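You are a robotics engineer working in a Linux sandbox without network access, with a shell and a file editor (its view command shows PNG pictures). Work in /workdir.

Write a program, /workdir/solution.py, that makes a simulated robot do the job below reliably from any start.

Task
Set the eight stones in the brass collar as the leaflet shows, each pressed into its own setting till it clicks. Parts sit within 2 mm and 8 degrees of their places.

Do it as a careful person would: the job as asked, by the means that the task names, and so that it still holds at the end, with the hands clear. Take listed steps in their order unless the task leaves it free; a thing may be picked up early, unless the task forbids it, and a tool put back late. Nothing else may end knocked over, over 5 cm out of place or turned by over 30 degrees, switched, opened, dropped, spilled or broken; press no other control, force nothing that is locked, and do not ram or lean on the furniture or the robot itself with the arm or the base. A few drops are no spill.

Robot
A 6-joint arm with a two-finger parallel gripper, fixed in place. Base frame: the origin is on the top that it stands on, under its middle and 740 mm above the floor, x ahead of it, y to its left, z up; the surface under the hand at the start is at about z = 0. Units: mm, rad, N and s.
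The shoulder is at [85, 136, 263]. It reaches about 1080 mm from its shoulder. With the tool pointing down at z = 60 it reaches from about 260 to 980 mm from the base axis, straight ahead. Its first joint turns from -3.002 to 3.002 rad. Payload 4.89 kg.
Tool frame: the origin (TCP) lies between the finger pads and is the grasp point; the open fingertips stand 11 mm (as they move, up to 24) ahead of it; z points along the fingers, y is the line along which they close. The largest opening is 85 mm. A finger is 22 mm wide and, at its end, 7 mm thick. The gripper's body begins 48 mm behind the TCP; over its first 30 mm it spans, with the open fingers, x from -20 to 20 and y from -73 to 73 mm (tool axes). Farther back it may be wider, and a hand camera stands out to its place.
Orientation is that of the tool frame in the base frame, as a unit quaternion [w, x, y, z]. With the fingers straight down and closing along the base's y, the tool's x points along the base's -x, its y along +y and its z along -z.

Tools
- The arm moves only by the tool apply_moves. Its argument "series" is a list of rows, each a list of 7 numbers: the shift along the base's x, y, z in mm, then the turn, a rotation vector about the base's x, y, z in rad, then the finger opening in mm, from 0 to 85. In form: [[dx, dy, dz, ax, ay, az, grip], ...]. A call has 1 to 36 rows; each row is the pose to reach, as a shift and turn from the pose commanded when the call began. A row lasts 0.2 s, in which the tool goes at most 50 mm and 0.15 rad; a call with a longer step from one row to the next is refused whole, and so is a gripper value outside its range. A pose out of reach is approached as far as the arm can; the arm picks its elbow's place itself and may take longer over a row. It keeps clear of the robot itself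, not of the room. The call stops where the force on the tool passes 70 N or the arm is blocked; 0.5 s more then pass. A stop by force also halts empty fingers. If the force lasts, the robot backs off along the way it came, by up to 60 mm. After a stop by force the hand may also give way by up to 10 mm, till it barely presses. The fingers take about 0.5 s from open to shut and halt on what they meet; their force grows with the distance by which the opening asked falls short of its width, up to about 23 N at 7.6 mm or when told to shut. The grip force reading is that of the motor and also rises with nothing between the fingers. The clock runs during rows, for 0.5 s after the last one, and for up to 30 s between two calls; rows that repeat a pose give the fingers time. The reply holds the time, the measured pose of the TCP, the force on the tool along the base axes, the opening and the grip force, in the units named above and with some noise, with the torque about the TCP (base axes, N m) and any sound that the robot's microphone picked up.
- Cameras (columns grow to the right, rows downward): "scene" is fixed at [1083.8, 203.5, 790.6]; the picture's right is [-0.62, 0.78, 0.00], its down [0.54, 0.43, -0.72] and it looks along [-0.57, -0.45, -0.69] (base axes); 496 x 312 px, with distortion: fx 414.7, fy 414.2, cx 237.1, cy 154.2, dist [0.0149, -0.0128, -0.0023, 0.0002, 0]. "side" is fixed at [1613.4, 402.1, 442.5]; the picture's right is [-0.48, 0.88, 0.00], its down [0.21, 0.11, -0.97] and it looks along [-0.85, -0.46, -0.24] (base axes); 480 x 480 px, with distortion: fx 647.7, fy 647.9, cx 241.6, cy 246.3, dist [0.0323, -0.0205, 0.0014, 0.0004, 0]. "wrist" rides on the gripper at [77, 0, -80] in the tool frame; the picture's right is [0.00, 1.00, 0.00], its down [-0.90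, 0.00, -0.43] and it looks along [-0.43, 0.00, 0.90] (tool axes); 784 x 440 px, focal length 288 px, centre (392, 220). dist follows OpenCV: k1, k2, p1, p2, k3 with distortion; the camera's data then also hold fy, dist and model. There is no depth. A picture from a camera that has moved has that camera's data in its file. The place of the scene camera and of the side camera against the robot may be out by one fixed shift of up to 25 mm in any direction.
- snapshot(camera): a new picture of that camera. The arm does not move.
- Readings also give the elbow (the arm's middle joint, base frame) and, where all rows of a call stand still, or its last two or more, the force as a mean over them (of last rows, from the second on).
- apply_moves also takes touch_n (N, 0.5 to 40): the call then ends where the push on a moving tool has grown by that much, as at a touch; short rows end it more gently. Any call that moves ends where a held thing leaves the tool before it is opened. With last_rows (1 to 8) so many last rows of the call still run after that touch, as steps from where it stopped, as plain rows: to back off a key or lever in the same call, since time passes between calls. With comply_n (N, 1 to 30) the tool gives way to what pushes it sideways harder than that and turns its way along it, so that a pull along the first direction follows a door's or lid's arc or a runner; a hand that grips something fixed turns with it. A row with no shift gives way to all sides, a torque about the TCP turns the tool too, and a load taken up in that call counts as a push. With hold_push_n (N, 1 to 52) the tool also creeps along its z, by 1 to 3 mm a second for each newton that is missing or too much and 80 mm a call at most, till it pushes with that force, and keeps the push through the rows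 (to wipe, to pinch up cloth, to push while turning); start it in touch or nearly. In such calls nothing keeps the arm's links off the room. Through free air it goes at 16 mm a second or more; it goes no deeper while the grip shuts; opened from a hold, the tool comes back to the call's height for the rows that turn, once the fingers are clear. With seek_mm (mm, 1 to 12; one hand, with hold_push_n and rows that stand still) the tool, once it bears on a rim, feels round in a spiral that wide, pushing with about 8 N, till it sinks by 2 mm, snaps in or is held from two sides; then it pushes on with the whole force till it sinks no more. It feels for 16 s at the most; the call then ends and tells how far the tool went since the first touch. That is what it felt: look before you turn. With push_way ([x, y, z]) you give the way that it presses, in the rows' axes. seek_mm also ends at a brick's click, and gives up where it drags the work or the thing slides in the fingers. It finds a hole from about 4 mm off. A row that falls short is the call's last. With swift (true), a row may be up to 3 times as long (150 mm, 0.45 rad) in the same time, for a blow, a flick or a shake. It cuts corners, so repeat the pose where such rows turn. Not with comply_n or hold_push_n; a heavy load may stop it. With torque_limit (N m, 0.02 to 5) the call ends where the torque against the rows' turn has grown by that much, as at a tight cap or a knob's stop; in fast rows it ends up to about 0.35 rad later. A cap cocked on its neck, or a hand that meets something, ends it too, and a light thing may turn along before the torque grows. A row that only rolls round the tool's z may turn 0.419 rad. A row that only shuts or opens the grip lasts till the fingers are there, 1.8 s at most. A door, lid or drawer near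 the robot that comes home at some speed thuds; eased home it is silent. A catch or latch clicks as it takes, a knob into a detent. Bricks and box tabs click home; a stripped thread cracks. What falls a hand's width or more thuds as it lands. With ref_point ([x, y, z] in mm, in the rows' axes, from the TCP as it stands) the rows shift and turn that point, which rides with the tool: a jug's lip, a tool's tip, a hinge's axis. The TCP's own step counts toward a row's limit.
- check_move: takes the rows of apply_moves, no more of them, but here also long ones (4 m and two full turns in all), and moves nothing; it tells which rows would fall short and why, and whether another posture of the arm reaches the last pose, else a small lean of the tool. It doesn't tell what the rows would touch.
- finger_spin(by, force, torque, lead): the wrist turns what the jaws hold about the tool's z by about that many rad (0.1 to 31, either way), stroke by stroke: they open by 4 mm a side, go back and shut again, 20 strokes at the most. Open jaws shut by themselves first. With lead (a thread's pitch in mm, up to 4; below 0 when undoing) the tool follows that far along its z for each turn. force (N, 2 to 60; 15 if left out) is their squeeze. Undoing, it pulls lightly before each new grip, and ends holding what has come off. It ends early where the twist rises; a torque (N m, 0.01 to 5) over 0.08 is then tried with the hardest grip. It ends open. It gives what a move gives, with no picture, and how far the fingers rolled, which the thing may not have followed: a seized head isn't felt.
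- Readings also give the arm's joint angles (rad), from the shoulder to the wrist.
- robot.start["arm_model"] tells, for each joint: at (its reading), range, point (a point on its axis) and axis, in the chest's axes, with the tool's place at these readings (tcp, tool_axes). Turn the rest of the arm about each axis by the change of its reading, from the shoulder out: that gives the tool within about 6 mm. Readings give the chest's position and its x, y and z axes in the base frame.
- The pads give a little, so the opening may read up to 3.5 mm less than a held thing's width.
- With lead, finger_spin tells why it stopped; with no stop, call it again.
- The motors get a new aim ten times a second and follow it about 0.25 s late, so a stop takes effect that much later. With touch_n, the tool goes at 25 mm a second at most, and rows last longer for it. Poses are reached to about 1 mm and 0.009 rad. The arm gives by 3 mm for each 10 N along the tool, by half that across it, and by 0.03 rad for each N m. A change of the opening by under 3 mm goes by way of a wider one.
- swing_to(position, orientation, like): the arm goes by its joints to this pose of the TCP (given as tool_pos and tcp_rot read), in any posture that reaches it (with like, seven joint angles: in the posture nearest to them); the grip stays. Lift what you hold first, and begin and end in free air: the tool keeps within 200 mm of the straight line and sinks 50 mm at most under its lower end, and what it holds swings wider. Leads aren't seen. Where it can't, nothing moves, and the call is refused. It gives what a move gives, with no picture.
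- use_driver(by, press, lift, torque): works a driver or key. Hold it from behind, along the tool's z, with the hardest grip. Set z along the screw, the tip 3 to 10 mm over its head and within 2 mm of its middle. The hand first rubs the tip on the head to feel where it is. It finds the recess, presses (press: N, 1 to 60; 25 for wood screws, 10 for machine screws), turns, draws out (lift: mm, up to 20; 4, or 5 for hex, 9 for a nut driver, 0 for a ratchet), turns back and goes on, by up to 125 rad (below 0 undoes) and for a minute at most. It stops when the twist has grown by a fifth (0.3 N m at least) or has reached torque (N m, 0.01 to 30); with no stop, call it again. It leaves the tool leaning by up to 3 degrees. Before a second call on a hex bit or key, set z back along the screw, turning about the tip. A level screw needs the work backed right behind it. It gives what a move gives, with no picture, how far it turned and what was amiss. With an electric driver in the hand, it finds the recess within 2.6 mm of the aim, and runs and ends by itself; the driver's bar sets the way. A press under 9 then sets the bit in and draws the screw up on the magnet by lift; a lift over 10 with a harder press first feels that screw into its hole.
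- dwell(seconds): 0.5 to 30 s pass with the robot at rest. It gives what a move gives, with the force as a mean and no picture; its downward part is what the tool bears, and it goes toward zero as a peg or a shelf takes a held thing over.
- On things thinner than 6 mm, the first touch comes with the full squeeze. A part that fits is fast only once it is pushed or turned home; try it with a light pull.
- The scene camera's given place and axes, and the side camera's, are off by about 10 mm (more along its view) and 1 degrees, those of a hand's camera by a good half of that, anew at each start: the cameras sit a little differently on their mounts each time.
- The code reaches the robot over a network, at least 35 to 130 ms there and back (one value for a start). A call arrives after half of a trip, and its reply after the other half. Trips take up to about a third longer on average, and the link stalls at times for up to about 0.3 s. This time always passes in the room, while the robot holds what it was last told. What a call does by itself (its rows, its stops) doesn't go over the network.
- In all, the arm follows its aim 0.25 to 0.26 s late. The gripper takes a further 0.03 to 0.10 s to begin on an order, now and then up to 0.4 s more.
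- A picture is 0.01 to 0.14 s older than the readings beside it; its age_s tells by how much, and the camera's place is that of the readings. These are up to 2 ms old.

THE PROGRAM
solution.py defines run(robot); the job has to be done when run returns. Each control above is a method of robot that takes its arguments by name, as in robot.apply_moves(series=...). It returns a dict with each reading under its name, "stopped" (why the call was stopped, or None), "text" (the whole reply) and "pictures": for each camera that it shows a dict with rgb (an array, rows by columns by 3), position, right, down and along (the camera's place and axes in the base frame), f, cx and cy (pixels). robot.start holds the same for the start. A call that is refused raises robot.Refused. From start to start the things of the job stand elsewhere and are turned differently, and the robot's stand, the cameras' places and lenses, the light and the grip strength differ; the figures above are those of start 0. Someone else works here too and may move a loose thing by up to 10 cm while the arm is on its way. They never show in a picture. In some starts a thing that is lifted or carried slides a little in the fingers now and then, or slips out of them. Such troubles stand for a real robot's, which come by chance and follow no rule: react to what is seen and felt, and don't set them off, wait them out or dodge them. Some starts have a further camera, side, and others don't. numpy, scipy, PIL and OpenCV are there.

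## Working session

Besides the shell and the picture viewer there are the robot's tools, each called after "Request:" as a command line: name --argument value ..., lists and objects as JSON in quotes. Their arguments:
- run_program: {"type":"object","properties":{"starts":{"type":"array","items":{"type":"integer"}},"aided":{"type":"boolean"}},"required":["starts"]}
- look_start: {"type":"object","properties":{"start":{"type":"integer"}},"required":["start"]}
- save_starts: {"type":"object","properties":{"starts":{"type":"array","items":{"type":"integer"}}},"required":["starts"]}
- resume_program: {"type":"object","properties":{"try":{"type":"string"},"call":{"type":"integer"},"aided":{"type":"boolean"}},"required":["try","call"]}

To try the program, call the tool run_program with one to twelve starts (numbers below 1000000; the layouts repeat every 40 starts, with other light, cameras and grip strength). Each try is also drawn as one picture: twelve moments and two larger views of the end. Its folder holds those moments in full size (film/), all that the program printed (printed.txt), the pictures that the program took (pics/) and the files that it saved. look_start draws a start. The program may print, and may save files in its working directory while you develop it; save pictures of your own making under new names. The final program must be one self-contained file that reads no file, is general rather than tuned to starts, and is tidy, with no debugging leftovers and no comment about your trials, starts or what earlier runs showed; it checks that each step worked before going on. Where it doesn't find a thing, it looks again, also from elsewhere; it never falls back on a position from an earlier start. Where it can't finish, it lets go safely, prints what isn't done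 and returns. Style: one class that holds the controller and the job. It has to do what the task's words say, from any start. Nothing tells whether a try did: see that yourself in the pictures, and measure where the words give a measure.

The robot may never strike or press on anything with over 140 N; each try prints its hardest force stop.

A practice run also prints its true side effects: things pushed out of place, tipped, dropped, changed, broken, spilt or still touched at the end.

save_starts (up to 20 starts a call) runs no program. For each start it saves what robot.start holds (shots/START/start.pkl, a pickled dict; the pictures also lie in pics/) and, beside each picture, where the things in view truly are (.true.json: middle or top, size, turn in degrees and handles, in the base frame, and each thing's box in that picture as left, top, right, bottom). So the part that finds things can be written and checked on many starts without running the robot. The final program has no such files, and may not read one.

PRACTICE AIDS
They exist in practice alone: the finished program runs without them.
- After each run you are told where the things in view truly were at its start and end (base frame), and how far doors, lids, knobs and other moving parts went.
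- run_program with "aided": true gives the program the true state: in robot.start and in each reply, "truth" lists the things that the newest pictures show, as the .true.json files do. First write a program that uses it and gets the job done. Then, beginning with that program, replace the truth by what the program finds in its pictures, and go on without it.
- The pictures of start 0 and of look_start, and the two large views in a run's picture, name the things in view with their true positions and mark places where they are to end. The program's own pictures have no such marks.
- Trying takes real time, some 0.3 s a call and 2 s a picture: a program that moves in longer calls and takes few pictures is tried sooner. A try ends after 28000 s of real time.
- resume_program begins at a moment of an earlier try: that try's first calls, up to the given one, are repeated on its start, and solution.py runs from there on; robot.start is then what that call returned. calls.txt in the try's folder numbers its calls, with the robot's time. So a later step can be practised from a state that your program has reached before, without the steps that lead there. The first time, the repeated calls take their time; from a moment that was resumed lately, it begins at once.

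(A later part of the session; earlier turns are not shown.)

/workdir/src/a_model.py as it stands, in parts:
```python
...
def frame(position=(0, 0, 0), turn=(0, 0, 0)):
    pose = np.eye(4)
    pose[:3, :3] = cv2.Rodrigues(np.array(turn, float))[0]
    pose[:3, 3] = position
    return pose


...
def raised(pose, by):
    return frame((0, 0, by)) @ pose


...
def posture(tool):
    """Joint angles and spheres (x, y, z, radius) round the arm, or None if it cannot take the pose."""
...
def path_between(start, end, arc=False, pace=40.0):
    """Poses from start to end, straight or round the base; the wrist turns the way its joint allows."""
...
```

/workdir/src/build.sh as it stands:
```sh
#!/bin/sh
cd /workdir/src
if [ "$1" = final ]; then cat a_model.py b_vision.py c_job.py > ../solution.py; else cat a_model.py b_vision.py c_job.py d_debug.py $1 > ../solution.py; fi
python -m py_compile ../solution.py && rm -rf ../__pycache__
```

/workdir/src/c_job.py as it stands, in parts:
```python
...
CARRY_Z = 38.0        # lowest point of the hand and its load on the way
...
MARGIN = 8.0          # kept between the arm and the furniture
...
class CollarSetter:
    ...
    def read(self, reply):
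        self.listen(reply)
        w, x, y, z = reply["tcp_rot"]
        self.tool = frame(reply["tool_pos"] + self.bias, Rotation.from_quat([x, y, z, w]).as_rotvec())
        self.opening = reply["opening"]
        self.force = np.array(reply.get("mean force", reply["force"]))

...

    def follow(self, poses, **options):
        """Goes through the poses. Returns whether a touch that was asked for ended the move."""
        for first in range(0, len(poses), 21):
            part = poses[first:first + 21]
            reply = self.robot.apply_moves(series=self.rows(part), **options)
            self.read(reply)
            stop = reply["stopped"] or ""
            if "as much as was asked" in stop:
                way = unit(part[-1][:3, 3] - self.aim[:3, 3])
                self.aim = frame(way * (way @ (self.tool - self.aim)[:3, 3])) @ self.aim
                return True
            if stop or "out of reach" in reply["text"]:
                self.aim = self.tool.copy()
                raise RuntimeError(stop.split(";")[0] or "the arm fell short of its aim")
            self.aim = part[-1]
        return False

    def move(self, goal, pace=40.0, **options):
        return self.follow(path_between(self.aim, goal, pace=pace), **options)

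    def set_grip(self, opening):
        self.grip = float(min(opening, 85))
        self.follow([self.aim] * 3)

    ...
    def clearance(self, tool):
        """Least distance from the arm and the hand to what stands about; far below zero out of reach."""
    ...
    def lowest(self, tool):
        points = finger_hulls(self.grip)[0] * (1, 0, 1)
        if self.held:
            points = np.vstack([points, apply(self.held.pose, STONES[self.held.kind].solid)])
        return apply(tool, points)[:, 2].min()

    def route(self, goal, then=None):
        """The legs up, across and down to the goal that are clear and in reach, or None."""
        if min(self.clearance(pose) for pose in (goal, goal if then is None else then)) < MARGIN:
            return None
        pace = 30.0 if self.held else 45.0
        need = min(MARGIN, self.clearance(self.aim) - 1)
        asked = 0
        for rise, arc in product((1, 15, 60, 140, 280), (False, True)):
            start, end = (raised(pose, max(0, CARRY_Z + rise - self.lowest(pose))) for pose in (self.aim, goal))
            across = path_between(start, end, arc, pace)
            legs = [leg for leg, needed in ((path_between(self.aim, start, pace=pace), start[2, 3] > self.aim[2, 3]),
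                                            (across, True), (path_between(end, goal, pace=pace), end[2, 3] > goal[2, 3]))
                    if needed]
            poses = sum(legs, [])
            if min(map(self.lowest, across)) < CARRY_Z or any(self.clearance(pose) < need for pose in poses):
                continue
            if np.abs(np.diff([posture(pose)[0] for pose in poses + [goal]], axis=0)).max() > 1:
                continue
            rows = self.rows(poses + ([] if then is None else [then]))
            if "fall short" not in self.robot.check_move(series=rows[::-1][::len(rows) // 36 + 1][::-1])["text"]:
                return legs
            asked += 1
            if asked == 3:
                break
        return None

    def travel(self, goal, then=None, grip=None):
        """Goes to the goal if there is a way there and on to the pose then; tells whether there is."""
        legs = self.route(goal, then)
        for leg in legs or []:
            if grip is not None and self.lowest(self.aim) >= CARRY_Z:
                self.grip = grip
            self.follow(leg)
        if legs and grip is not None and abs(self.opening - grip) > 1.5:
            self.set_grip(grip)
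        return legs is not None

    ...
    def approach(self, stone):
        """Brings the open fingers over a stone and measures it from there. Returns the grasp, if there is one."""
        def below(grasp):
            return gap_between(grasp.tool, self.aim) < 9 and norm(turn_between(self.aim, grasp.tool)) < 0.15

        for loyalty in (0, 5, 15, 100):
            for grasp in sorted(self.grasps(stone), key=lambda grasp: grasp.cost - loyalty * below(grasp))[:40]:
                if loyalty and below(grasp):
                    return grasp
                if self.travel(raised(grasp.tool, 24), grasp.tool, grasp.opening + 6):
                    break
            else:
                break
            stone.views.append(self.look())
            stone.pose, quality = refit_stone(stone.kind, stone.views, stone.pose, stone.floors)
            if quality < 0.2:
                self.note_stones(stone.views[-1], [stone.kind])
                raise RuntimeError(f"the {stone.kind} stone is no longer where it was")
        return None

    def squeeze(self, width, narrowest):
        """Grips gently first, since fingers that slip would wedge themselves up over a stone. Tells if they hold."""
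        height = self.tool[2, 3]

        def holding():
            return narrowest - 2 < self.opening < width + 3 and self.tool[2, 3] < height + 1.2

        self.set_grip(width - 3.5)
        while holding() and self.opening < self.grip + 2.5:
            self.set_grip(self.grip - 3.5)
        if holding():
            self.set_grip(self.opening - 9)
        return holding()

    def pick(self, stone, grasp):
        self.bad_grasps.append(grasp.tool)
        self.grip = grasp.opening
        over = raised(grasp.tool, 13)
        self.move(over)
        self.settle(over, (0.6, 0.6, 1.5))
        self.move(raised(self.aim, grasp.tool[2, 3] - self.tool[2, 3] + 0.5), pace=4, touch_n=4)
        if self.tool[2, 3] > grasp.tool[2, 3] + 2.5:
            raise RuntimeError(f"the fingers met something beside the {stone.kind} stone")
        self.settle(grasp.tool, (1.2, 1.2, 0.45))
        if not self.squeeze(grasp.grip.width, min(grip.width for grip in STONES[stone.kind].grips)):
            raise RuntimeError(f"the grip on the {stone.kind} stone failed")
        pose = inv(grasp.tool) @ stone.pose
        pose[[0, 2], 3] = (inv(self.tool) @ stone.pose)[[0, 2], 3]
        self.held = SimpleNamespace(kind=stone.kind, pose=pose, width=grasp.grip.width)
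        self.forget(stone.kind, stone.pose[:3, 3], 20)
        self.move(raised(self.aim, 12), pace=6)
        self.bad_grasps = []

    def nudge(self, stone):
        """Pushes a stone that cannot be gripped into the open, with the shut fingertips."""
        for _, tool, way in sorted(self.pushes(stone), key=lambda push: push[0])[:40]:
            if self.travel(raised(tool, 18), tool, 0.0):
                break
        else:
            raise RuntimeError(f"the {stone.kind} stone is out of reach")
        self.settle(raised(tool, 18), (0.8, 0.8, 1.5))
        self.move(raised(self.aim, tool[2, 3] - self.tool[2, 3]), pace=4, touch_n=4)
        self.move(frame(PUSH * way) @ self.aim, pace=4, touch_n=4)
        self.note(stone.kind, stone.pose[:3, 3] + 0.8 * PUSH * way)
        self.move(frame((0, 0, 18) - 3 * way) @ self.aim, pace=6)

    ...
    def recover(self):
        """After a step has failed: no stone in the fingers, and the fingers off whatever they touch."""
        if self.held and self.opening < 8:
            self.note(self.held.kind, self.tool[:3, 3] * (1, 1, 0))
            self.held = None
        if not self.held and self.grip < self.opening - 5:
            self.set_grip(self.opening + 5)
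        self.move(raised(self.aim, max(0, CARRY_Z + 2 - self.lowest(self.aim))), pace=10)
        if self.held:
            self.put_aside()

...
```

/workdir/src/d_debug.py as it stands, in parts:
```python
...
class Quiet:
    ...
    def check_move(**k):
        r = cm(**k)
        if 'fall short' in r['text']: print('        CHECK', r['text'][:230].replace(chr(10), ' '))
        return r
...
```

```bash
cd /workdir; sed -n 290,480p src/c_job.py
```

```text
                self.note(kind, patch.place, patch.trust)

    def forget(self, kind, place, radius):
        self.spots = [spot for spot in self.spots if spot.kind != kind or norm((spot.place - place)[:2]) > radius]

    def survey(self, places, distance):
        """Looks down on these places of the board's frame and returns the views."""
        yaw = yaw_of(self.board) - np.pi / 2
        places = sorted((apply(self.board, (x, y, 0)) for x, y in places), key=lambda p: norm(p - self.aim[:3, 3]))
        views = (self.look_at(place, distance, yaw, 0.3, 0.1) for place in places)
        return [view for view in views if view]

    def find_leaflet_and_stones(self, views):
        for places in ([], [(0, -40)], [(-120, -60), (120, -60)]):
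            views += self.survey(places, 400)
            contrast, leaflet = match_leaflet(views, self.board)
            if contrast > 0.25:
                self.leaflet, self.leaflet_half = leaflet, LEAFLET_HALF + 5
                break
        for view in views:
            self.note_stones(view)

    def look_aslant(self, place, top_view, lean=0.0):
        """A further view of a stone, from a side on which nothing stands before it."""
        floor = self.heights(place[None, :2])[0]
        wedge = np.vstack([ellipse(r, r)[18:31] for r in (11, 14, 17, 21, 25)])
        now, rims = yaw_of(self.aim @ TOOL_DOWN), rim_mask(top_view) & ~stone_mask(top_view)

        def hindrance(turn):
            points = apply(level(*place[:2], TRAY_RIM_Z, now + turn), wedge)
            height = np.maximum(self.heights(points), TRAY_RIM_Z * carve([top_view], [rims], [top_view.hand], points))
            return np.maximum(height - floor, 0).mean() + 0.2 * abs(turn)

        turn = min(np.arange(-5, 7) * np.pi / 6, key=hindrance)
        return self.look_at(place + (0, 0, floor), 185, now + turn, lean, -0.3)

    def measure(self, kind, place, top_view):
        """Measures a stone that a view from above shows at this place. None if it cannot be seen from the side."""
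        views = [top_view, self.look_aslant(place, top_view)]
        if views[1] is None:
            return None
        poses = stone_poses(kind, views, place)
        pose, place = poses[0], apply(poses[-1], (0, 0, STONE_HEIGHT / 2))
        floors = self.floors(top_view, apply(poses[-1], STONES[kind].solid))
        if len(poses) > 1 or tilt_of(pose) > 0.2 or underside(kind, pose) > floors.min() + 1.8:
            low = self.look_aslant(place * (1, 1, 0) + (0, 0, STONE_HEIGHT / 2), top_view, -0.35)
            pose = likeliest_pose(kind, views + [low] * bool(low), poses, floors)
        pose, quality = refit_stone(kind, views, pose, floors)
        return SimpleNamespace(kind=kind, pose=pose, quality=quality, views=views, floors=floors)

    def inspect(self, kind, place):
        """Looks closely where a stone was seen, and follows it if it has been moved. None if there is none."""
        yaw = None
        for _ in range(4):
            view = self.look_at(place, 165, yaw)
            self.forget(kind, place, 30)
            patches = [patch for patch in self.patches(view, kind) if norm(patch.place - place) < 170] if view else []
            if not patches:
                break
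            patch = max(patches, key=lambda patch: min(patch.trust, 0.4) - 1e-3 * norm(patch.place - place))
            centred, place = norm(patch.place - place) < 25, patch.place
            if centred and (stone := self.measure(kind, place, view)):
                if stone.quality > (0.4 if patch.trust > 0.55 else 0.55) - 0.15 * (yaw is not None):
                    self.note(kind, place)
                    return stone
                if patch.trust < 0.4:
                    break
                yaw = yaw_of(self.aim @ TOOL_DOWN) + 1
        return None

    def locate(self, kind):
        """Finds a loose stone of this kind: where one was seen, else by looking over the whole table."""
        rough = [(-170, 20), (200, 20)]
        close = list(product((-330, -110, 110, 330), (-110, 150)))
        for search in (list, lambda: self.survey(rough, 400), self.fixed_views, lambda: self.survey(close, 260)):
            for view in search():
                self.note_stones(view, [kind])
            for _ in range(6):
                spots = [spot for spot in self.spots if spot.kind == kind]
                if not spots:
                    break
                best = max(spots, key=lambda spot: min(spot.trust, 0.4) - 1e-4 * norm(spot.place - self.aim[:3, 3]))
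                if stone := self.inspect(kind, best.place):
                    return stone
        self.tries[kind] -= TRIES // 2
        raise RuntimeError(f"no loose {kind} stone is in sight")

    # ------------------------------------------------------------------------------ planning

    def heights(self, places):
        """Height of the board, the collar and the stones in it at these places."""
        points = apply(inv(self.collar), places[..., :2])
        height = look_up(BOARD, BOARD_STEP, points)[..., 0]
        for setting in self.settings:
            if setting.done:
                outline = STONES[setting.kind].outline
                sides = unit(np.roll(outline, -1, 0) - outline)[:, ::-1] * (1, -1)
                inside = ((points[..., :2] - setting.place) @ sides.T <= (outline * sides).sum(1) + 0.5).all(-1)
                height = np.where(inside, SEAT_Z + STONE_HEIGHT, height)
        return height

    def floors(self, view, solid):
        """The heights on which a stone that is seen from above could lie."""
        heights = np.unique(self.heights(grid(6, 2) + solid[:, :2].mean(0)))
        heights[heights == 0] = TRAY_Z * on_tray(view, solid)
        return np.r_[heights, [SEAT_Z] * np.isclose(heights, BEZEL_Z).any().item()]

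    def clutter(self, places, stone):
        """Height of what stands round a loose stone: the leaflet, and the rims and stones that its views show."""
        solid = apply(stone.pose, STONES[stone.kind].solid)
        floor = solid[:, 2].min()
        board = apply(self.board, list(product(*[(-half, half) for half in BOARD_HALF], (0, WALL_Z))))
        own = [view.hand | cover(view, [solid], 3) for view in stone.views]
        rims = carve(stone.views, map(rim_mask, stone.views),
                     [hidden | cover(view, [board], 2) for view, hidden in zip(stone.views, own)],
                     apply(frame((0, 0, TRAY_RIM_Z - 1)), places))
        others = carve(stone.views, map(stone_mask, stone.views), own, apply(frame((0, 0, floor + 6)), places))
        x, y, _ = np.moveaxis(apply(inv(self.leaflet), places), 2, 0)
        card = (np.abs(x) < self.leaflet_half) * (4 - y) / np.tan(LEAFLET_LEAN)
        return np.max([card, tidy_mask(rims, 0, 2) * TRAY_RIM_Z, floor + tidy_mask(others, 0, 4) * STONE_HEIGHT], 0)

    def ground(self, centre, stone=None):
        """Height maps round a place, each grown sideways by a margin."""
        places = grid(MAP_SPAN, MAP_STEP) + centre[:2]
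        height = np.maximum(self.heights(places), self.clutter(places, stone) if stone else 0).astype(np.float32)
        maps = {margin: cv2.dilate(height, disc(margin / MAP_STEP)) for margin in (0.5, 1.5, 3.0)}
        return SimpleNamespace(centre=centre[:2], maps=maps)

    @staticmethod
    def room(ground, points, dip=0.0):
        """The widest margin by which these points of the fingers clear the ground; 0 if they do not."""
        return max([margin for margin, heights in ground.maps.items()
                    if (points[:, 2] + dip > look_up(heights, MAP_STEP, points[:, :2] - ground.centre)).all()], default=0)

    def free_settings(self, kind):
        return [(setting, self.ground(self.seat(setting)[:3, 3])) for setting in self.settings
                if setting.kind == kind and not setting.done]

    def placings(self, kind, held, width, settings):
        """Ways to bring a stone so held into a free setting, as (cost, setting, turn, opening), best first."""
        stone, ways = STONES[kind], []
        for (setting, ground), k in product(settings, range(stone.symmetry)):
            turn = spun(2 * np.pi * k / stone.symmetry)
            tool = self.seat(setting) @ turn @ inv(held)
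            if self.clearance(tool) < MARGIN or abs(posture(tool)[0][5]) > 2.9:
                continue
            for gap in (5.0, 3.0, 1.8):
                margin = self.room(ground, apply(tool, finger_points(width, width + 2 * gap)), 1.5)
                if margin:
                    inward = unit(apply(self.collar, (0, 20, 0)) - self.seat(setting)[:3, 3]) @ tool[:3, 0]
                    ways.append((1 - inward + (5 - gap) + (3 - margin), setting, turn, width + 2 * gap))
                    break
        return sorted(ways, key=lambda way: way[0])

    def fit_fingers(self, ground, tool, width, shift):
        """The best of the small changes to a grasp that make room for the fingers."""
        options = []
        for along, higher in product((0, 3.5, -3.5, 7, -7), (0, 1.7, 2.5)):
            if abs(shift + along) > 9:
                continue
            moved = tool @ frame((shift + along, 0, -higher))
            failed = sum(gap_between(moved, bad) < 12 and norm(turn_between(moved, bad)) < 0.35 for bad in self.bad_grasps)
            for gap in (4, 2.5, 1.5):
                margin = self.room(ground, apply(moved, finger_points(width, width + 2 * gap)))
                cost = (0.5 * abs(along) + 4 * higher + 1.2 * (4 - gap) + 1.5 * (3 - margin)
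                        + 6 * (margin < 1) + 30 * (margin == 0) + 10 * failed)
                options.append(SimpleNamespace(tool=moved, opening=width + 2 * gap, cost=cost, cramped=margin == 0))
                if cost == 0:
                    return options[-1]
        return min(options, key=lambda option: option.cost)

    def grasps(self, stone):
        """Ways to grip a stone. With one that is ready it can go straight into a setting."""
        model, options = STONES[stone.kind], []
        ground, settings = self.ground(stone.pose[:3, 3], stone), self.free_settings(stone.kind)
        bottom = underside(stone.kind, stone.pose)
        for grip in model.grips:
            girdle = stone.pose @ grip.pose
            if abs(girdle[2, 1]) > 0.25:
                continue
            plumb = np.arctan2(-girdle[2, 0], -girdle[2, 2])
            back = frame((0, 0, np.clip(girdle[2, 3] - bottom - GRIP_HEIGHT, 0.5, 5) - tip_ahead(grip.width)))
            ways = []
            if grip.square and tilt_of(stone.pose) < 0.02:
                ways = self.placings(stone.kind, inv(grip.pose @ back), grip.width, settings)
            for lean in LEANS:
                tool = girdle @ frame(turn=(0, plumb + lean, 0)) @ back
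                if self.clearance(tool) < MARGIN - 8:
                    continue
                grasp = self.fit_fingers(ground, tool, grip.width, np.clip(25 * lean, -8.5, 8.5))
                grasp.grip, grasp.ready = grip, bool(ways) and lean == 0
```

```bash
cd /workdir; cat src/b_vision.py; cat dev/tr.sh dev/sm.sh; ls runs
```

```text
# ---------------------------------------------------------------------------------- pictures

# Tints as lines in the plane of (log red / green, log blue / green), in a light that gives the table WOOD.
WOOD, TINT_STEP = np.array([0.17, -0.38]), 0.01
STONE_TINTS = {
    "turquoise": [(-0.65, -0.03), (-1.2, -0.03)],
    "amber": [(0.45, -0.68), (0.52, -1.1), (0.6, -2)],
    "coral": [(0.85, -0.12), (1.4, -0.3)],
    "lapis": [(-0.13, 0.52), (-0.4, 0.85)],
    "jade": [(-0.38, -0.45), (-0.7, -0.7)],
}
OTHER_TINTS = {
    "grey and wood": [(-0.25, 0.12), (0, 0), (0.15, -0.38), (0.25, -0.55)],
    "brass": [(0.12, -0.6), (0.24, -1), (0.33, -2)],
    "dark wood": [(0.1, -0.08), (0.38, -0.28), (0.5, -0.42)],
}
VIEW_SLIP = 0.6                         # pixels by which a view may disagree with the others
FREE_STONE = (4, 4, 4, 0.2, 0.2, 0.5)   # shifts and turns by which a guess at a stone's pose may be out


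def cue_tables():
    """For each kind of stone, by how much a tint is nearer to its own than to any other."""
    far = {}
    for name, line in {**STONE_TINTS, **OTHER_TINTS}.items():
        corners = np.rint((np.array(line) + 2) / TINT_STEP).astype(np.int32)
        plane = cv2.polylines(np.ones(grid(2, TINT_STEP).shape[:2], np.uint8), [corners], False, 0)
        far[name] = cv2.distanceTransform(plane, cv2.DIST_L2, cv2.DIST_MASK_PRECISE) * TINT_STEP
    return {kind: np.min([far[other] for other in far if other != kind], 0) - far[kind] for kind in STONES}


CUES = cue_tables()


def make_view(picture, mount=None, opening=None):
    """A pinhole view. With a mount, the error of the hand camera's given pose, it is a view from the hand."""
    rgb = np.ascontiguousarray(picture["rgb"])
    lens = np.array([[picture["f"], 0, picture["cx"]], [0, picture.get("fy", picture["f"]), picture["cy"]], [0, 0, 1]])
    if np.any(picture.get("dist", 0)):
        rgb = cv2.undistort(rgb, lens, np.array(picture["dist"], float))
    axes = np.array([picture["right"], picture["down"], picture["along"]], float).T
    given = frame(picture["position"], Rotation.from_matrix(axes).as_rotvec())
    rgb = rgb.astype(np.float32)
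    logs = np.log(cv2.GaussianBlur(rgb, (0, 0), 0.7) + 8)
    tint, light = logs[..., ::2] - logs[..., 1:2], np.log(rgb[..., 0] + rgb[..., 1] + 30)
    wood = (np.abs(tint - WOOD) < (0.25, 0.2)).all(2) & (light > np.median(light))
    if wood.mean() > 0.05:
        tint += WOOD - np.median(tint[wood], axis=0)
    view = SimpleNamespace(rgb=rgb, lens=lens, given=given, camera=given, tool=None, tint=tint, light=light,
                           cues={}, hand=np.zeros(light.shape, bool))
    if mount is not None:
        view.tool, view.camera = given @ inv(CAMERA), given @ mount
        view.hand = cover(view, [apply(view.tool, part) for part in finger_hulls(opening)], 2)
    return view


def project(view, points, camera=None):
    seen = apply(inv(view.camera if camera is None else camera), points)
    return seen[..., :2] / np.maximum(seen[..., 2:], 1) * np.diag(view.lens)[:2] + view.lens[:2, 2]


def onto_plane(view, pixel, z):
    ray = view.camera[:3, :3] @ inv(view.lens) @ np.r_[pixel, 1]
    return view.camera[:3, 3] + ray * (z - view.camera[2, 3]) / min(ray[2], -1e-3)


def cover(view, solids, grow=0):
    """The pixels that these convex solids hide."""
    mask = np.zeros(view.rgb.shape[:2], np.uint8)
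    for solid in solids:
        pixels = np.rint(project(view, solid).clip(-2e4, 2e4)).astype(np.int32)
        cv2.fillConvexPoly(mask, cv2.convexHull(pixels), 1)
    return cv2.dilate(mask, disc(grow)) > 0


def sample(image, pixels, kind=cv2.INTER_LINEAR):
    pixels = pixels.astype(np.float32)
    return cv2.remap(image, pixels[..., 0], pixels[..., 1], kind, borderMode=cv2.BORDER_REPLICATE)


def in_sight(hidden, pixels):
    index = np.rint(pixels).astype(int)
    inner = index.clip(3, np.array(hidden.shape[::-1]) - 4)
    return (index == inner).all(-1) & ~hidden[inner[..., 1], inner[..., 0]]


def tidy_mask(mask, gaps, specks):
    mask = cv2.morphologyEx(mask.astype(np.uint8), cv2.MORPH_CLOSE, disc(gaps))
    return cv2.morphologyEx(mask, cv2.MORPH_OPEN, disc(specks)) > 0


def colour_cue(view, kind):
    """Above zero where a pixel's tint is nearer to that of this kind than to any other, or it glares amid such."""
    if kind not in view.cues:
        cue = sample(CUES[kind], (view.tint + 2) / TINT_STEP)
        mask = tidy_mask(cue > 0.03, 0, 1).astype(np.uint8)
        for contour in cv2.findContours(mask, cv2.RETR_EXTERNAL, cv2.CHAIN_APPROX_SIMPLE)[0]:
            cv2.fillConvexPoly(mask, cv2.convexHull(contour), 1)
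        view.cues[kind] = np.where(mask & (view.rgb.min(2) > 130), np.maximum(cue, 0.2), cue)
    return view.cues[kind]


def rim_mask(view):
    """Pixels that have the dark reddish brown of a tray's rim, which no shadow has."""
    redness = (view.tint - WOOD) @ (1, 0.6)
    return tidy_mask((redness > 0.11) & (view.light < np.percentile(view.light, 80) - 0.3), 2, 2)


def stone_mask(view):
    return tidy_mask(np.max([colour_cue(view, kind) for kind in STONES], 0) > 0.03, 3, 4)


def carve(views, masks, hidden, points):
    """Which points lie within the mask in every view that shows them, and are shown by one at least."""
    seen = free = False
    for view, mask, hides in zip(views, masks, hidden):
        pixels = project(view, points)
        seen, free = seen | in_sight(hides, pixels), free | in_sight(hides | mask, pixels)
    return seen & ~free


def find_edges(view, pixels, normals, cue, reach):
    """Along each normal, where the cue falls most steeply, refined on the picture itself, and how steeply."""
    offsets = np.arange(-reach - 2, reach + 2.1, 0.25)
    lines = pixels[:, None] + normals[:, None] * offsets[:, None]

    def peak(score):
        best = score[:, 1:-1].argmax(1) + 1
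        a, b, c = (score[np.arange(len(best)), best + k] for k in (-1, 0, 1))
        return offsets[best] + 0.25 * np.clip(0.5 * (a - c) / np.minimum(a - 2 * b + c, -1e-9), -1, 1), b

    fall = -4 * ndimage.gaussian_filter1d(sample(cue, lines, cv2.INTER_CUBIC), 3, axis=1, order=1)
    rough, strength = peak(fall * (np.abs(offsets) <= reach))
    linear = sample(view.rgb, lines, cv2.INTER_CUBIC).clip(0) ** 1.8
    change = norm(ndimage.gaussian_filter1d(linear, 2, axis=1, order=1), axis=2)
    near = offsets - rough[:, None]
    fine, _ = peak(change * np.exp(-near ** 2 / 8) * (np.abs(near) < 2))
    return pixels + normals * fine[:, None], strength * (np.abs(rough) < reach - 0.2)


def misfit(view, points, edges, normals, camera=None):
    return ((project(view, points, camera) - edges) * normals).sum(1)


def silhouette(view, solid):
    """Weights on the solid's corners that give points along its outline in a view, and outward normals."""
    pixels = project(view, solid)
    ring = cv2.convexHull(pixels.astype(np.float32), returnPoints=False)[:, 0]
    ring = np.r_[ring, ring[0]]
    sides = np.diff(pixels[ring], axis=0)
    length = np.r_[0, np.cumsum(norm(sides, axis=1))]
    side, part = np.divmod(np.interp(np.linspace(0, length[-1], 90, endpoint=False), length, range(len(ring))), 1)
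    side, corners = side.astype(int), np.eye(len(solid))
    weights = corners[ring[side]] * (1 - part[:, None]) + corners[ring[side + 1]] * part[:, None]
    return weights, unit(sides[side])[:, ::-1] * (1, -1)


def fit_stone(kind, views, pose, sigma, reaches=(5, 2.5, 2), axes=np.eye(4)):
    """Fits a stone to its outlines; sigma bounds its shift and turn along the given axes.

    Returns its pose and, for the worst view, the share of its visible outline that lies on an edge.
    """
    solid = STONES[kind].solid
    pivot = axes.copy()
    pivot[:3, 3] = apply(pose, (0, 0, STONE_HEIGHT / 2))
    local = inv(pivot) @ pose

    def placed(x):
        return pivot @ frame(x[:3], x[3:6]) @ local

    def residuals(x):
        pose = placed(x)
        return [misfit(view, apply(pose, points), edges + slip, normals)
                for (view, points, edges, normals), slip in zip(found, x[6:].reshape(-1, 2))]

    x, sigma = np.zeros(6 + 2 * len(views)), np.r_[sigma, [VIEW_SLIP] * 2 * len(views)]
    for reach in reaches:
        found, visible = [], []
        for view, slip in zip(views, x[6:].reshape(-1, 2)):
            weights, normals = silhouette(view, apply(placed(x), solid))
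            points = weights @ solid
            pixels = project(view, apply(placed(x), points)) - slip
            edges, strength = find_edges(view, pixels, normals, colour_cue(view, kind), reach)
            free = in_sight(view.hand, pixels)
            use = free & (strength > 0.03)
            found.append((view, points[use], edges[use], normals[use]))
            visible.append(max(free.sum(), 25))
        x = robust_fit(lambda x: np.concatenate(residuals(x)), x, sigma)
    return placed(x), min((np.abs(r) < 0.7).sum() / count for r, count in zip(residuals(x), visible))


def refit_stone(kind, views, pose, floors):
    """Refines a stone's pose and its quality. Unless a tilt fits clearly better it lies flat, on a floor near by."""
    pose, quality = fit_stone(kind, views, pose, (3, 3, 4, 0.15, 0.15, 0.2), (6, 3, 2))
    if tilt_of(pose) < 0.3:
        x, y, z = apply(pose, (0, 0, GIRDLE_Z)) - (0, 0, GIRDLE_Z)
        floor = floors[np.abs(floors - z).argmin()]
        z, play = (floor, 0.02) if abs(floor - z) < 2.5 else (z, 3)
        flat, flat_quality = fit_stone(kind, views, level(x, y, z, yaw_of(pose)), (3, 3, play, 1e-3, 1e-3, 0.2), (3, 2))
        if tilt_of(pose) < 0.08 or flat_quality > quality - 0.12:
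            return flat, max(flat_quality, quality)
    return pose, quality


def stone_poses(kind, views, place):
    """Fits a stone that the first of two views shows toward this place: upright and, in doubt, also tumbled."""
    eye = views[0].camera[:3, 3]
    ray = eye + np.outer((np.arange(-2, 52) - eye[2]) / (place[2] - eye[2]), place - eye)
    blob = cv2.GaussianBlur((colour_cue(views[1], kind) > 0).astype(np.float32), (0, 0), 10)
    middle = sample(blob, project(views[1], ray[7:-7])[None]).argmax() + 7
    poses = []
    for rests, rises in ((STONES[kind].upright, (0, 7, -7)), (STONES[kind].tumbled, (0,))):
        fits = [fit_stone(kind, views, frame(ray[middle + rise]) @ rest, FREE_STONE, (7, 4, 2))
                for rise, rest in product(rises, rests)]
        pose, quality = max(fits, key=lambda fit: fit[1])
        poses.append(pose)
        if quality > 0.75:
            break
    return poses


def likeliest_pose(kind, views, poses, floors):
    """From above, a stone has the same outlines face down as face up; its height and a low view tell them apart."""
    def likelihood(guess):
        guess, _ = fit_stone(kind, views, guess, FREE_STONE, (4, 3, 2))
        quality = np.mean([fit_stone(kind, [view], guess, [0.02] * 6, (2,))[1] for view in (*views, views[-1])])
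        afloat, tilt = np.abs(underside(kind, guess) - 0.7 - floors).min(), tilt_of(guess)
        doubt = 0.03 * tilt / np.pi + 0.08 * (0.4 < tilt < 2.7) + np.clip(0.1 * (afloat - 1), 0, 0.25)
        return quality - doubt, guess

    fits = [likelihood(pose @ turn) for pose in poses for turn in (np.eye(4), TURNED_OVER)]
    return max(fits, key=lambda fit: fit[0])[1]


def on_tray(view, solid):
    """Whether the floor round a solid has a tray's grey rather than the table's wood."""
    ring = cover(view, [solid], 10) & ~cover(view, [solid], 3) & ~view.hand & ~rim_mask(view)
    return (view.tint[ring, 1] > WOOD[1] / 2).sum() > ring.sum() / 2


def collar_edges(view, collar, reach, hidden):
    """Points of the collar's outline, where they are seen, and the outline's normals there."""
    pixels = project(view, apply(collar, OUTLINE))
    along = project(view, apply(collar, OUTLINE + 0.1 * OUTLINE_NORMALS[:, ::-1] * (-1, 1))) - pixels
    normals = unit(along)[:, ::-1] * (-1, 1)
    edges, strength = find_edges(view, pixels, normals, view.light, reach)
    use = in_sight(hidden, pixels) & (strength > 0.08)
    return OUTLINE[use], edges[use], normals[use]


def match_board(view, centre, span, yaws, step):
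    """The likeliest pose of the board within a square of the table, and its score from 0 to 1."""
    def detail(image):
        return cv2.GaussianBlur(image, (0, 0), 0.8) - cv2.GaussianBlur(image, (0, 0), 30 / step)

    spots = grid(span + 150, step) + centre
    pixels = project(view, apply(frame((0, 0, SEAT_Z)), spots))
    seen = in_sight(view.hand, pixels)
    top = sample(np.dstack([view.light, -2.5 * view.tint[..., 1]]), pixels)
    top[~seen] = np.median(top[seen], axis=0) if seen.any() else 0
    top = detail(top)
    square = grid(150, step)
    half = len(square) // 2
    usable = cv2.blur(seen.astype(np.float32), (half, half))[half:, half:] > 0.6
    best = 0.0, np.eye(4)
    for yaw in yaws:
        template = np.ascontiguousarray(look_up(BOARD, BOARD_STEP, apply(spun(-yaw), square))[..., 1:])
        score = cv2.matchTemplate(top, detail(template), cv2.TM_CCOEFF_NORMED)
        score *= usable[:len(score), :len(score)]
        row, column = np.unravel_index(score.argmax(), score.shape)
        if score[row, column] > best[0]:
            best = score[row, column], level(*(spots[row, column] - square[0, 0]), 0, yaw)
    return best


def leaflet_card(half=LEAFLET_HALF):
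    """Corners of the leaflet's card; its frame lies in the middle of its foot and it faces +y."""
    return np.array([(x, -z * np.tan(LEAFLET_LEAN), z) for x in (-half, half) for z in (0, LEAFLET_HEIGHT)])


def match_leaflet(views, board):
    """The pose at which the card's foot and sides best part white paper from wood, and that contrast."""
    slope = np.array([0, -np.tan(LEAFLET_LEAN), 1])
    foot = np.outer(np.linspace(-195, 195, 20), (1, 0, 0))
    sides = np.array([(x, 0, 0) + z * slope for x in (-LEAFLET_HALF, LEAFLET_HALF) for z in (12, 25, 40, 60, 80)])
    inward = np.sign(sides[:, :1]) * (-8, 0, 0)
    pairs = np.array([np.vstack([foot + 9 * slope, sides + inward]), np.vstack([foot + (0, 8, 0), sides - inward])])
    papers = [cv2.GaussianBlur(np.exp(-(norm(view.tint - (0.04, -0.1), axis=2) / 0.2) ** 2)
                               * (view.light > np.percentile(view.light, 60) - 0.45), (0, 0), 1) for view in views]
    shifts = np.array(list(product(np.arange(-200, 201, 8.0), np.arange(-330, -109, 4.0), [0])))
    best = 0.0, None
    for yaw in np.radians(np.arange(-24, 25, 1.5)):
        points = apply(board, apply(spun(yaw), pairs)[:, None] + shifts[:, None])
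        total, count = 0, 0
        for view, paper in zip(views, papers):
            pixels = project(view, points)
            seen = in_sight(view.hand, pixels).all(0)
            total = total + seen * (sample(paper, pixels[0]) - sample(paper, pixels[1]))
            count = count + seen
        score = (total / np.maximum(count, 1)).mean(1)
        if score.max() > best[0]:
            best = score.max(), board @ level(*shifts[score.argmax()], yaw)
    return best


def colour_patches(view, kind, hidden):
    """Patches that have the tint and about the size of such a stone, as (place, trust)."""
    cue = colour_cue(view, kind)
    mask = cv2.morphologyEx(((cue > 0) & ~hidden).astype(np.uint8), cv2.MORPH_OPEN, np.ones((2, 2), np.uint8))
    mask = cv2.morphologyEx(mask, cv2.MORPH_CLOSE, disc(2))
    count, labels, stats, centres = cv2.connectedComponentsWithStats(mask)
    patches = []
    for k in np.flatnonzero(stats[1:count, cv2.CC_STAT_AREA] >= 12) + 1:
        place = onto_plane(view, centres[k], STONE_HEIGHT / 2 + 1)
        shape = cover(view, [STONES[kind].solid + place - (0, 0, STONE_HEIGHT / 2)])
        patch = labels == k
        overlap = (patch & shape).sum() / (patch | shape).sum()
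        if overlap > 0.25:
            patches.append((place, min(cue[patch].mean(), 0.2) * 5 * overlap))
    return patches


#!/bin/sh
# only the unusual lines of some runs
for d in /workdir/runs/$1*; do echo "#### $(basename $d) checks $(grep -c CHECK $d/detail.txt) picks $(grep -c PICK $d/detail.txt) asides $(grep -c ASIDE $d/detail.txt) $(grep 'mount' $d/detail.txt | cut -c1-3) $(grep '^leaflet' $d/detail.txt | grep -o '\] [0-9.]* \[')"
grep "Trouble\|WRONG\|NUDGE\|False$\|HOLD [a-z]* False\|pick failed\|heard [^Ns]\|passed its limit\|something\|Not set\|cramped True\|left the\|slip" $d/detail.txt | cut -c1-${2:-170} | head -${3:-25}; done
#!/bin/sh
# summary of a run
grep -v "steer\|   grip \|look #\|grasps \|CHECK" $1/detail.txt | cut -c1-${2:-150}
002_start1
004_start0
005_start0
006_start10
007_start10
008_start0
009_start0
010_start0
011_start0
012_start0
013_start0
013_start13
014_start12
014_start29
014_start38
014_start5
015_start0
015_start13
015_start30
015_start31
016_start30
017_start2
017_start7
018_start7
019_start40
019_start45
019_start50
019_start53
019_start68
019_start71
020_start45
```

```bash
cd /workdir; grep -n "no way to the neck" -B28 -A14 runs/019_start53/detail.txt | cut -c1-220; grep CHECK runs/019_start45/detail.txt | cut -c1-250 | sort | uniq -c | sort -rn | head -8; sed -n 283,292p src/c_job.py
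```

```text
214-        steer off [ 0.14 -0.09  6.07] aim [0.  0.  5.5] F [ 0.4  0.4 -0.1]
215-        steer off [-0.06 -0.09  4.57] aim [0.  0.  4.5] F [-0.5 -0.5 -0.8]
216-        steer off [ 0.04 -0.19  3.37] aim [0.  0.  3.5] F [ 0.5 -0.3  0. ]
217-        steer off [-0.36  0.61  2.17] aim [0.  0.  2.5] F [ 0.5 -1.3  0.5]
218-        steer off [ 0.14 -0.29  1.37] aim [ 0.18 -0.31  1.5 ] F [-0.8  0.8  0. ]
219-   t=357.1 heard snap stop  z 45.6 F [-2.3, 0.0, 0.0] op 20.1
220-        steer off [0.54 0.01 0.47] aim [ 0.18 -0.31  0.5 ] F [-2.3  0.   0. ]
221-        grip 29.5 -> 30.1 z 45.6 F [-0.06 -0.1  -0.17]
222-== t=359.7 lapis clicks 5
223-    look #48 t=364.7 look_at/inspect tool [ 225.11 -147.08   67.15]
224-        CHECK would fall short: row 5, 6, 7, 8 (row 5: the arm would meet the robot's body; short by 10.0 mm and 0.052 rad; no clear posture reaches the last pose from here)
225-        CHECK would fall short: row 5, 6, 7, 8 (row 5: the arm would meet the robot's body; short by 11.0 mm and 0.07 rad; no clear posture reaches the last pose from here)
226-        CHECK would fall short: row 8, 9, 10, 11, 12 (row 8: the arm would meet the robot's body; short by 12.0 mm and 0.07 rad; no clear posture reaches the last pose from here)
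227-        CHECK would fall short: row 6, 7, 8, 9, 10, 11, 12, 13, 14, 15, 16, 17, 18 (row 6: the arm would meet the robot's body; short by 4.0 mm and 0.087 rad; no clear posture reaches the last pose from here; it does
228-        CHECK would fall short: row 6, 7, 8, 9, 10, 11, 12, 13, 14, 15, 16, 17, 18 (row 6: the arm would meet the robot's body; short by 4.0 mm and 0.087 rad; no clear posture reaches the last pose from here; it does
229-        CHECK would fall short: row 20 (row 20: the arm would meet the robot's body; short by 14.0 mm and 0.0 rad; no clear posture reaches the last pose from here; it does with the tool turned by [0.244, 0.07, -0.07
230-    look #49 t=371.2 look_at/look_aslant tool [ 273.   -111.63   67.95]
231-      MEASURE lapis tilt 1 q 0.99 0.2s
232-      refit lapis n=2 [176.4 -91.8 0.0 yaw 65.6 tilt 0.0] q 0.99 (free z 0.1 tilt 1 q 0.99) | err [ 0.4  0.2 -0.5] tilt 0
233-      grasps 19 best cost 17.6 ready False open 8.0 lean 41 0.2s
234-    look #50 t=381.1 approach/set_stone tool [187.66 -87.87  50.94]
235-      refit lapis n=3 [176.3 -92.0 0.0 yaw 65.4 tilt 0.0] q 0.91 (free z 0.1 tilt 3 q 0.98) | err [ 0.3  0.  -0.5] tilt 0
236-      grasps 19 best cost 16.4 ready False open 8.0 lean 41 0.2s
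237-   t=381.1 PICK cost 16.4 ready False cramped False lean 41 tilt 0
238-        grip 16.0 -> 20.1 z 27.7 F [-0.1   0.12 -0.2 ]
239-        grip 11.1 -> 20.1 z 27.7 F [ 0.16  0.01 -0.02]
240-   t=387.2 held [-11.16   0.    27.09] op 20.1 width 19.5
241-   t=387.2 ASIDE
242:Trouble: there is no way to the neck form
243-   t=399.3 ASIDE
244-   t=404.8 heard None stop stopped in row 4: the force on the tool changed by as much a z 49.9 F [0.7, 0.8, 0.7] op 20.1
245-        grip 30.1 -> 29.9 z 49.7 F [0.19 0.15 0.13]
246-      aside lean 41
247-== t=407.4 lapis clicks 5
248-    look #51 t=410.0 look_at/inspect tool [ 552.36 -284.77  103.24]
249-    look #52 t=412.2 look_at/look_aslant tool [ 460.47 -319.28   76.5 ]
250-      MEASURE lapis tilt 1 q 0.93 0.2s
251-      refit lapis n=2 [500.8 -298.3 19.2 yaw 65.2 tilt 0.0] q 0.72 (free z 20.6 tilt 0 q 0.93) | err [ 0.8 -0.3 -0.3] tilt 0
252-      grasps 276 best cost 0.2 ready True open 8.0 lean 0 0.3s
253-    look #53 t=415.3 approach/set_stone tool [ 499.79 -297.55   72.07]
254-      refit lapis n=3 [500.7 -298.4 19.2 yaw 65.4 tilt 0.0] q 0.73 (free z 20.8 tilt 1 q 0.94) | err [ 0.7 -0.4 -0.3] tilt 0
255-      grasps 276 best cost 0.2 ready True open 8.0 lean 0 0.4s
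256-   t=415.3 PICK cost 0.2 ready True cramped False lean 0 tilt 0
     59         CHECK would fall short: row 7, 8, 9, 10, 11, 12, 13, 14, 15, 16, 17, 18, 19, 20, 21, 22 (row 7: the arm would meet the robot's body; short by 2.0 mm and 0.122 rad; no clear posture reaches the last pose from here; it does with the tool 
     46         CHECK would fall short: row 7, 8, 9, 10, 11, 12, 13, 14, 15, 16, 17, 18, 19, 20, 21, 22 (row 7: the arm would meet the robot's body; short by 2.0 mm and 0.087 rad; no clear posture reaches the last pose from here; it does with the tool 
     43         CHECK would fall short: row 4, 5, 6, 7, 8, 9, 10 (row 4: the arm would meet the robot's body; short by 6.0 mm and 0.052 rad; no clear posture reaches the last pose from here; it does with the tool turned by [0.122, 0.506, 0.0] rad about
     40         CHECK would fall short: row 7, 8, 9, 10, 11, 12, 13, 14, 15, 16, 17, 18, 19, 20, 21, 22 (row 7: the arm would meet the robot's body; short by 2.0 mm and 0.105 rad; no clear posture reaches the last pose from here; it does with the tool 
     40         CHECK would fall short: row 3, 4, 5, 6, 7, 8, 9, 10, 11, 12 (row 3: the arm would meet the robot's body; short by 3.0 mm and 0.07 rad; no clear posture reaches the last pose from here; it does with the tool turned by [0.07, 0.244, -0.07
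     38         CHECK would fall short: row 3, 4, 5, 6 (row 3: the arm would meet the robot's body; short by 20.0 mm and 0.105 rad; no clear posture reaches the last pose from here; it does with the tool turned by [0.0, 0.524, 0.0] rad about the base a
     37         CHECK would fall short: row 4, 5, 6, 7, 8, 9 (row 4: the arm would meet the robot's body; short by 4.0 mm and 0.052 rad; no clear posture reaches the last pose from here; it does with the tool turned by [0.07, 0.244, 0.07] rad about the
     35         CHECK would fall short: row 3, 4, 5, 6, 7, 8, 9, 10, 11 (row 3: the arm would meet the robot's body; short by 3.0 mm and 0.07 rad; no clear posture reaches the last pose from here; it does with the tool turned by [0.07, 0.244, -0.035] r
    def note(self, kind, place, trust=1.0):
        self.forget(kind, place, 25)
        self.spots.append(SimpleNamespace(kind=kind, place=place, trust=trust))

    def note_stones(self, view, kinds=STONES):
        for kind in kinds:
            for patch in sorted(self.patches(view, kind), key=lambda patch: patch.trust):
                self.note(kind, patch.place, patch.trust)

    def forget(self, kind, place, radius):
```

```bash
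cd /workdir; cp src/c_job.py dev/c_job_v3.py; python - <<'E'
import re
p='src/c_job.py'; s=open(p).read()
old=s[s.index("    def route(self"):s.index("    def travel(self")]
new='''    def lifted(self, pose, height, slant):
        """The pose drawn up, straight or along the fingers, until the hand and its load are at this height."""
        way = pose[:3, 2] / pose[2, 2] if slant else np.array([0, 0, 1])
        return frame(way * max(0, height - self.lowest(pose))) @ pose

    def route(self, goal, then=None):
        """The legs up, across and down to the goal that are clear and in reach, or None."""
        if min(self.clearance(pose) for pose in (goal, goal if then is None else then)) < MARGIN:
            return None
        pace = 30.0 if self.held else 45.0
        need = min(MARGIN, self.clearance(self.aim) - 1)
        asked = 0
        for slant, rise, arc in product((False, True), (1, 15, 60, 140, 280), (False, True)):
            start, end = (self.lifted(pose, CARRY_Z + rise, slant) for pose in (self.aim, goal))
            across = path_between(start, end, arc, pace)
            legs = [path_between(self.aim, start, pace=pace)] * bool(start[2, 3] > self.aim[2, 3]) + [across]
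            legs += [path_between(end, goal, pace=pace)] * bool(end[2, 3] > goal[2, 3])
            poses = sum(legs, [])
            if min(map(self.lowest, across)) < CARRY_Z or any(self.clearance(pose) < need for pose in poses):
                continue
            if np.abs(np.diff([posture(pose)[0] for pose in poses + [goal]], axis=0)).max() > 1:
                continue
            verdict = self.verdict(poses + ([] if then is None else [then]))
            if "fall short" not in verdict:
                return legs
            asked += 1
            if asked == 3 or "no clear posture" in verdict:
                break
        return None

'''
s=s.replace(old,new)
s=s.replace('''    def follow(self, poses, **options):''','''    def verdict(self, poses):
        """What the robot says of a way through these poses."""
        rows = self.rows(poses)
        return self.robot.check_move(series=rows[::-1][::len(rows) // 36 + 1][::-1])["text"]

    def follow(self, poses, **options):''')
s=s.replace('''key=lambda grasp: grasp.cost - loyalty * below(grasp))[:40]:
                if loyalty and below(grasp):
                    return grasp''','''key=lambda grasp: grasp.cost - loyalty * below(grasp))[:150]:
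                if loyalty and below(grasp) and "fall short" not in self.verdict([raised(grasp.tool, 13), grasp.tool]):
                    return grasp''')
s=s.replace("key=lambda push: push[0])[:40]:","key=lambda push: push[0])[:150]:")
old=s[s.index("    def squeeze(self"):s.index("    def pick(self")]
new='''    def squeeze(self, width, narrowest):
        """Grips gently first, since fingers that slip would wedge themselves up over a stone. Tells if they hold."""
        def holding():
            return narrowest - 2 < self.opening < width + 3 and self.force[2] < 8

        self.set_grip(width - 3.5)
        while holding() and self.opening < self.grip + 2.5:
            self.set_grip(self.grip - 3.5)
        if holding():
            self.set_grip(max(self.opening - 12, 0))
        return holding()

'''
s=s.replace(old,new)
s=s.replace("if self.held and self.opening < 8:","if self.held and self.opening < self.grip + 4:")
s=s.replace('''        self.move(raised(self.aim, max(0, CARRY_Z + 2 - self.lowest(self.aim))), pace=10)
''','''        straight, slanted = (self.lifted(self.aim, CARRY_Z + 2, slant) for slant in (False, True))
        self.move(max(straight, slanted, key=lambda pose: min(self.clearance(pose), 0)), pace=10)
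''')
open(p,'w').write(s)
E
grep -h "   grip \|PICK\|held \[" runs/019_start{40,50,53,68,71}/detail.txt | awk '/PICK/{p=1} p&&/grip/{print} /held/{p=0}' | awk '{print $8,$9,$10,$11,$12}' | tr -d '[]' | awk '{print $NF}' | sort -n | (head -5; echo ...; tail -8); grep -h "pick failed" -B5 runs/01[5-9]*/detail.txt | cut -c1-160 | head -70
```

```text
-0.36
-0.28
-0.25
-0.2
-0.2
...
    look #93 t=611.5 approach/set_stone tool [ 272.68 -162.71   61.11]
      refit jade n=3 [271.3 -162.5 4.0 yaw -6.4 tilt 0.0] q 0.77 (free z 4.9 tilt 2 q 0.81) | err [ 0.3 -0.5 -0.5] tilt 0
      grasps 137 best cost 26.1 ready False open 8.0 lean 9 1.5s
   t=611.5 PICK cost 26.1 ready False cramped False lean 9 tilt 0
   t=618.1 heard None stop stopped in row 3: the force on the tool passed its limit at  z 40.9 F [-0.4, 0.1, 5.4] op 0.0
      pick failed: op 0.0 width 17.6 off [ 1.28 -2.44  4.94]
--
      grasps 251 best cost 66.0 ready False open 8.0 lean 41 0.3s
    look #24 t=114.3 approach/set_stone tool [ 370.07 -366.29   77.39]
      refit turquoise n=3 [372.3 -368.6 32.6 yaw -48.7 tilt 178.6] q 0.84 (free z 19.3 tilt 179 q 0.84) | err [0.5 0.3 0.1] tilt 180
      grasps 251 best cost 66.1 ready False open 8.0 lean 41 0.3s
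   t=114.3 PICK cost 66.1 ready False cramped False lean 41 tilt 179
      pick failed: op 48.2 width 39.7 off [ 0.05 -0.34  5.15]
--
    look #16 t=81.4 approach/set_stone tool [431.2  -18.57  52.24]
      refit amber n=3 [432.1 -21.8 0.0 yaw -177.4 tilt 0.0] q 0.97 (free z 0.2 tilt 2 q 0.93) | err [ 0.1 -0.8 -0.5] tilt 0
      grasps 241 best cost 0.0 ready True open 8.0 lean 0 0.3s
   t=81.4 PICK cost 0.0 ready True cramped False lean 0 tilt 0
        grip 18.2 -> 22.1 z 29.0 F [-0.07 -0.11  0.07]
      pick failed: op 22.1 width 21.7 off [0.11 0.46 0.79]
--
        CHECK would fall short: row 29, 30 (row 29: the arm would meet the robot's body; short by 10.0 mm and 0.0 rad; no clear posture reaches the last pose fr
    look #39 t=292.3 approach/set_stone tool [191.51 -37.76  52.68]
      refit lapis n=3 [181.7 -36.9 0.0 yaw -5.8 tilt 0.0] q 0.96 (free z 1.5 tilt 1 q 1.00) | err [-0.3 -0.9 -0.5] tilt 0
      grasps 21 best cost 17.4 ready False open 8.0 lean 48 0.2s
   t=292.3 PICK cost 17.7 ready False cramped False lean 34 tilt 0
      pick failed: op 33.3 width 25.2 off [0.27 0.31 6.37]
--
    look #42 t=317.1 approach/set_stone tool [193.91 -35.11  51.45]
      refit lapis n=3 [181.4 -37.0 0.0 yaw -5.6 tilt 0.0] q 0.99 (free z 0.8 tilt 1 q 0.99) | err [-0.6 -1.  -0.5] tilt 0
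      grasps 21 best cost 17.3 ready False open 8.0 lean 48 0.2s
   t=317.1 PICK cost 20.7 ready False cramped False lean 48 tilt 0
   t=322.7 heard None stop stopped in row 3: the held thing left the tool; the commande z 26.2 F [0.7, -0.2, -0.4] op 24.7
      pick failed: op 24.7 width 24.9 off [ 0.55 -0.27 -0.42]
```

```bash
cd /workdir; grep -h "left the tool" -A3 runs/01[7-9]*/detail.txt | cut -c1-200 | head -50
```

```text
   t=332.5 heard None stop stopped in row 3: the held thing left the tool; the commande z 66.2 F [1.2, 0.5, -0.3] op 9.5
Trouble: stopped in row 3: the held thing left the tool
   t=333.2 ASIDE
   t=338.2 heard None stop stopped in row 6: the force on the tool changed by as much a z 43.2 F [0.4, -0.8, -0.7] op 9.5
        grip 27.6 -> 27.2 z 42.9 F [-0.17 -0.15 -0.2 ]
--
   t=175.2 heard None stop stopped in row 9: the held thing left the tool; the commande z 63.9 F [-0.6, 0.1, 0.0] op 14.4
Trouble: stopped in row 9: the held thing left the tool
   t=176.0 ASIDE
   t=180.4 heard None stop stopped in row 6: the force on the tool changed by as much a z 43.3 F [0.2, -0.2, 0.1] op 14.4
        grip 33.6 -> 33.1 z 43.4 F [ 0.1  -0.27  0.07]
--
   t=210.4 heard None stop stopped in row 19: the held thing left the tool; the command z 68.5 F [0.9, 0.2, 2.5] op 13.5
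Trouble: stopped in row 19: the held thing left the tool
   t=211.6 ASIDE
   t=215.5 heard None stop stopped in row 6: the force on the tool changed by as much a z 43.2 F [0.7, 0.5, 1.4] op 14.4
        grip 33.6 -> 33.4 z 43.4 F [-0.06  0.05  0.06]
--
   t=149.2 heard None stop stopped in row 21: the held thing left the tool; the command z 65.1 F [0.7, 0.3, -0.2] op 15.3
Trouble: stopped in row 21: the held thing left the tool
   t=150.0 ASIDE
   t=153.8 heard None stop stopped in row 6: the force on the tool changed by as much a z 43.2 F [1.1, -0.1, 1.2] op 15.3
        grip 33.6 -> 33.9 z 43.8 F [-0.16 -0.03 -0.08]
--
   t=322.7 heard None stop stopped in row 3: the held thing left the tool; the commande z 26.2 F [0.7, -0.2, -0.4] op 24.7
      pick failed: op 24.7 width 24.9 off [ 0.55 -0.27 -0.42]
Trouble: stopped in row 3: the held thing left the tool
== t=324.1 lapis clicks 5
        CHECK would fall short: row 8, 9 (row 8: the arm would meet the robot's body; short by 4.0 mm and 0.052 rad; no clear posture reaches the last pose from here; it does with the tool turned by [
        CHECK would fall short: row 8, 9 (row 8: the arm would meet the robot's body; short by 3.0 mm and 0.035 rad; no clear posture reaches the last pose from here; it does with the tool turned by [
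```

```bash
cd /workdir; sh src/build.sh
```

```text
(no output)
```

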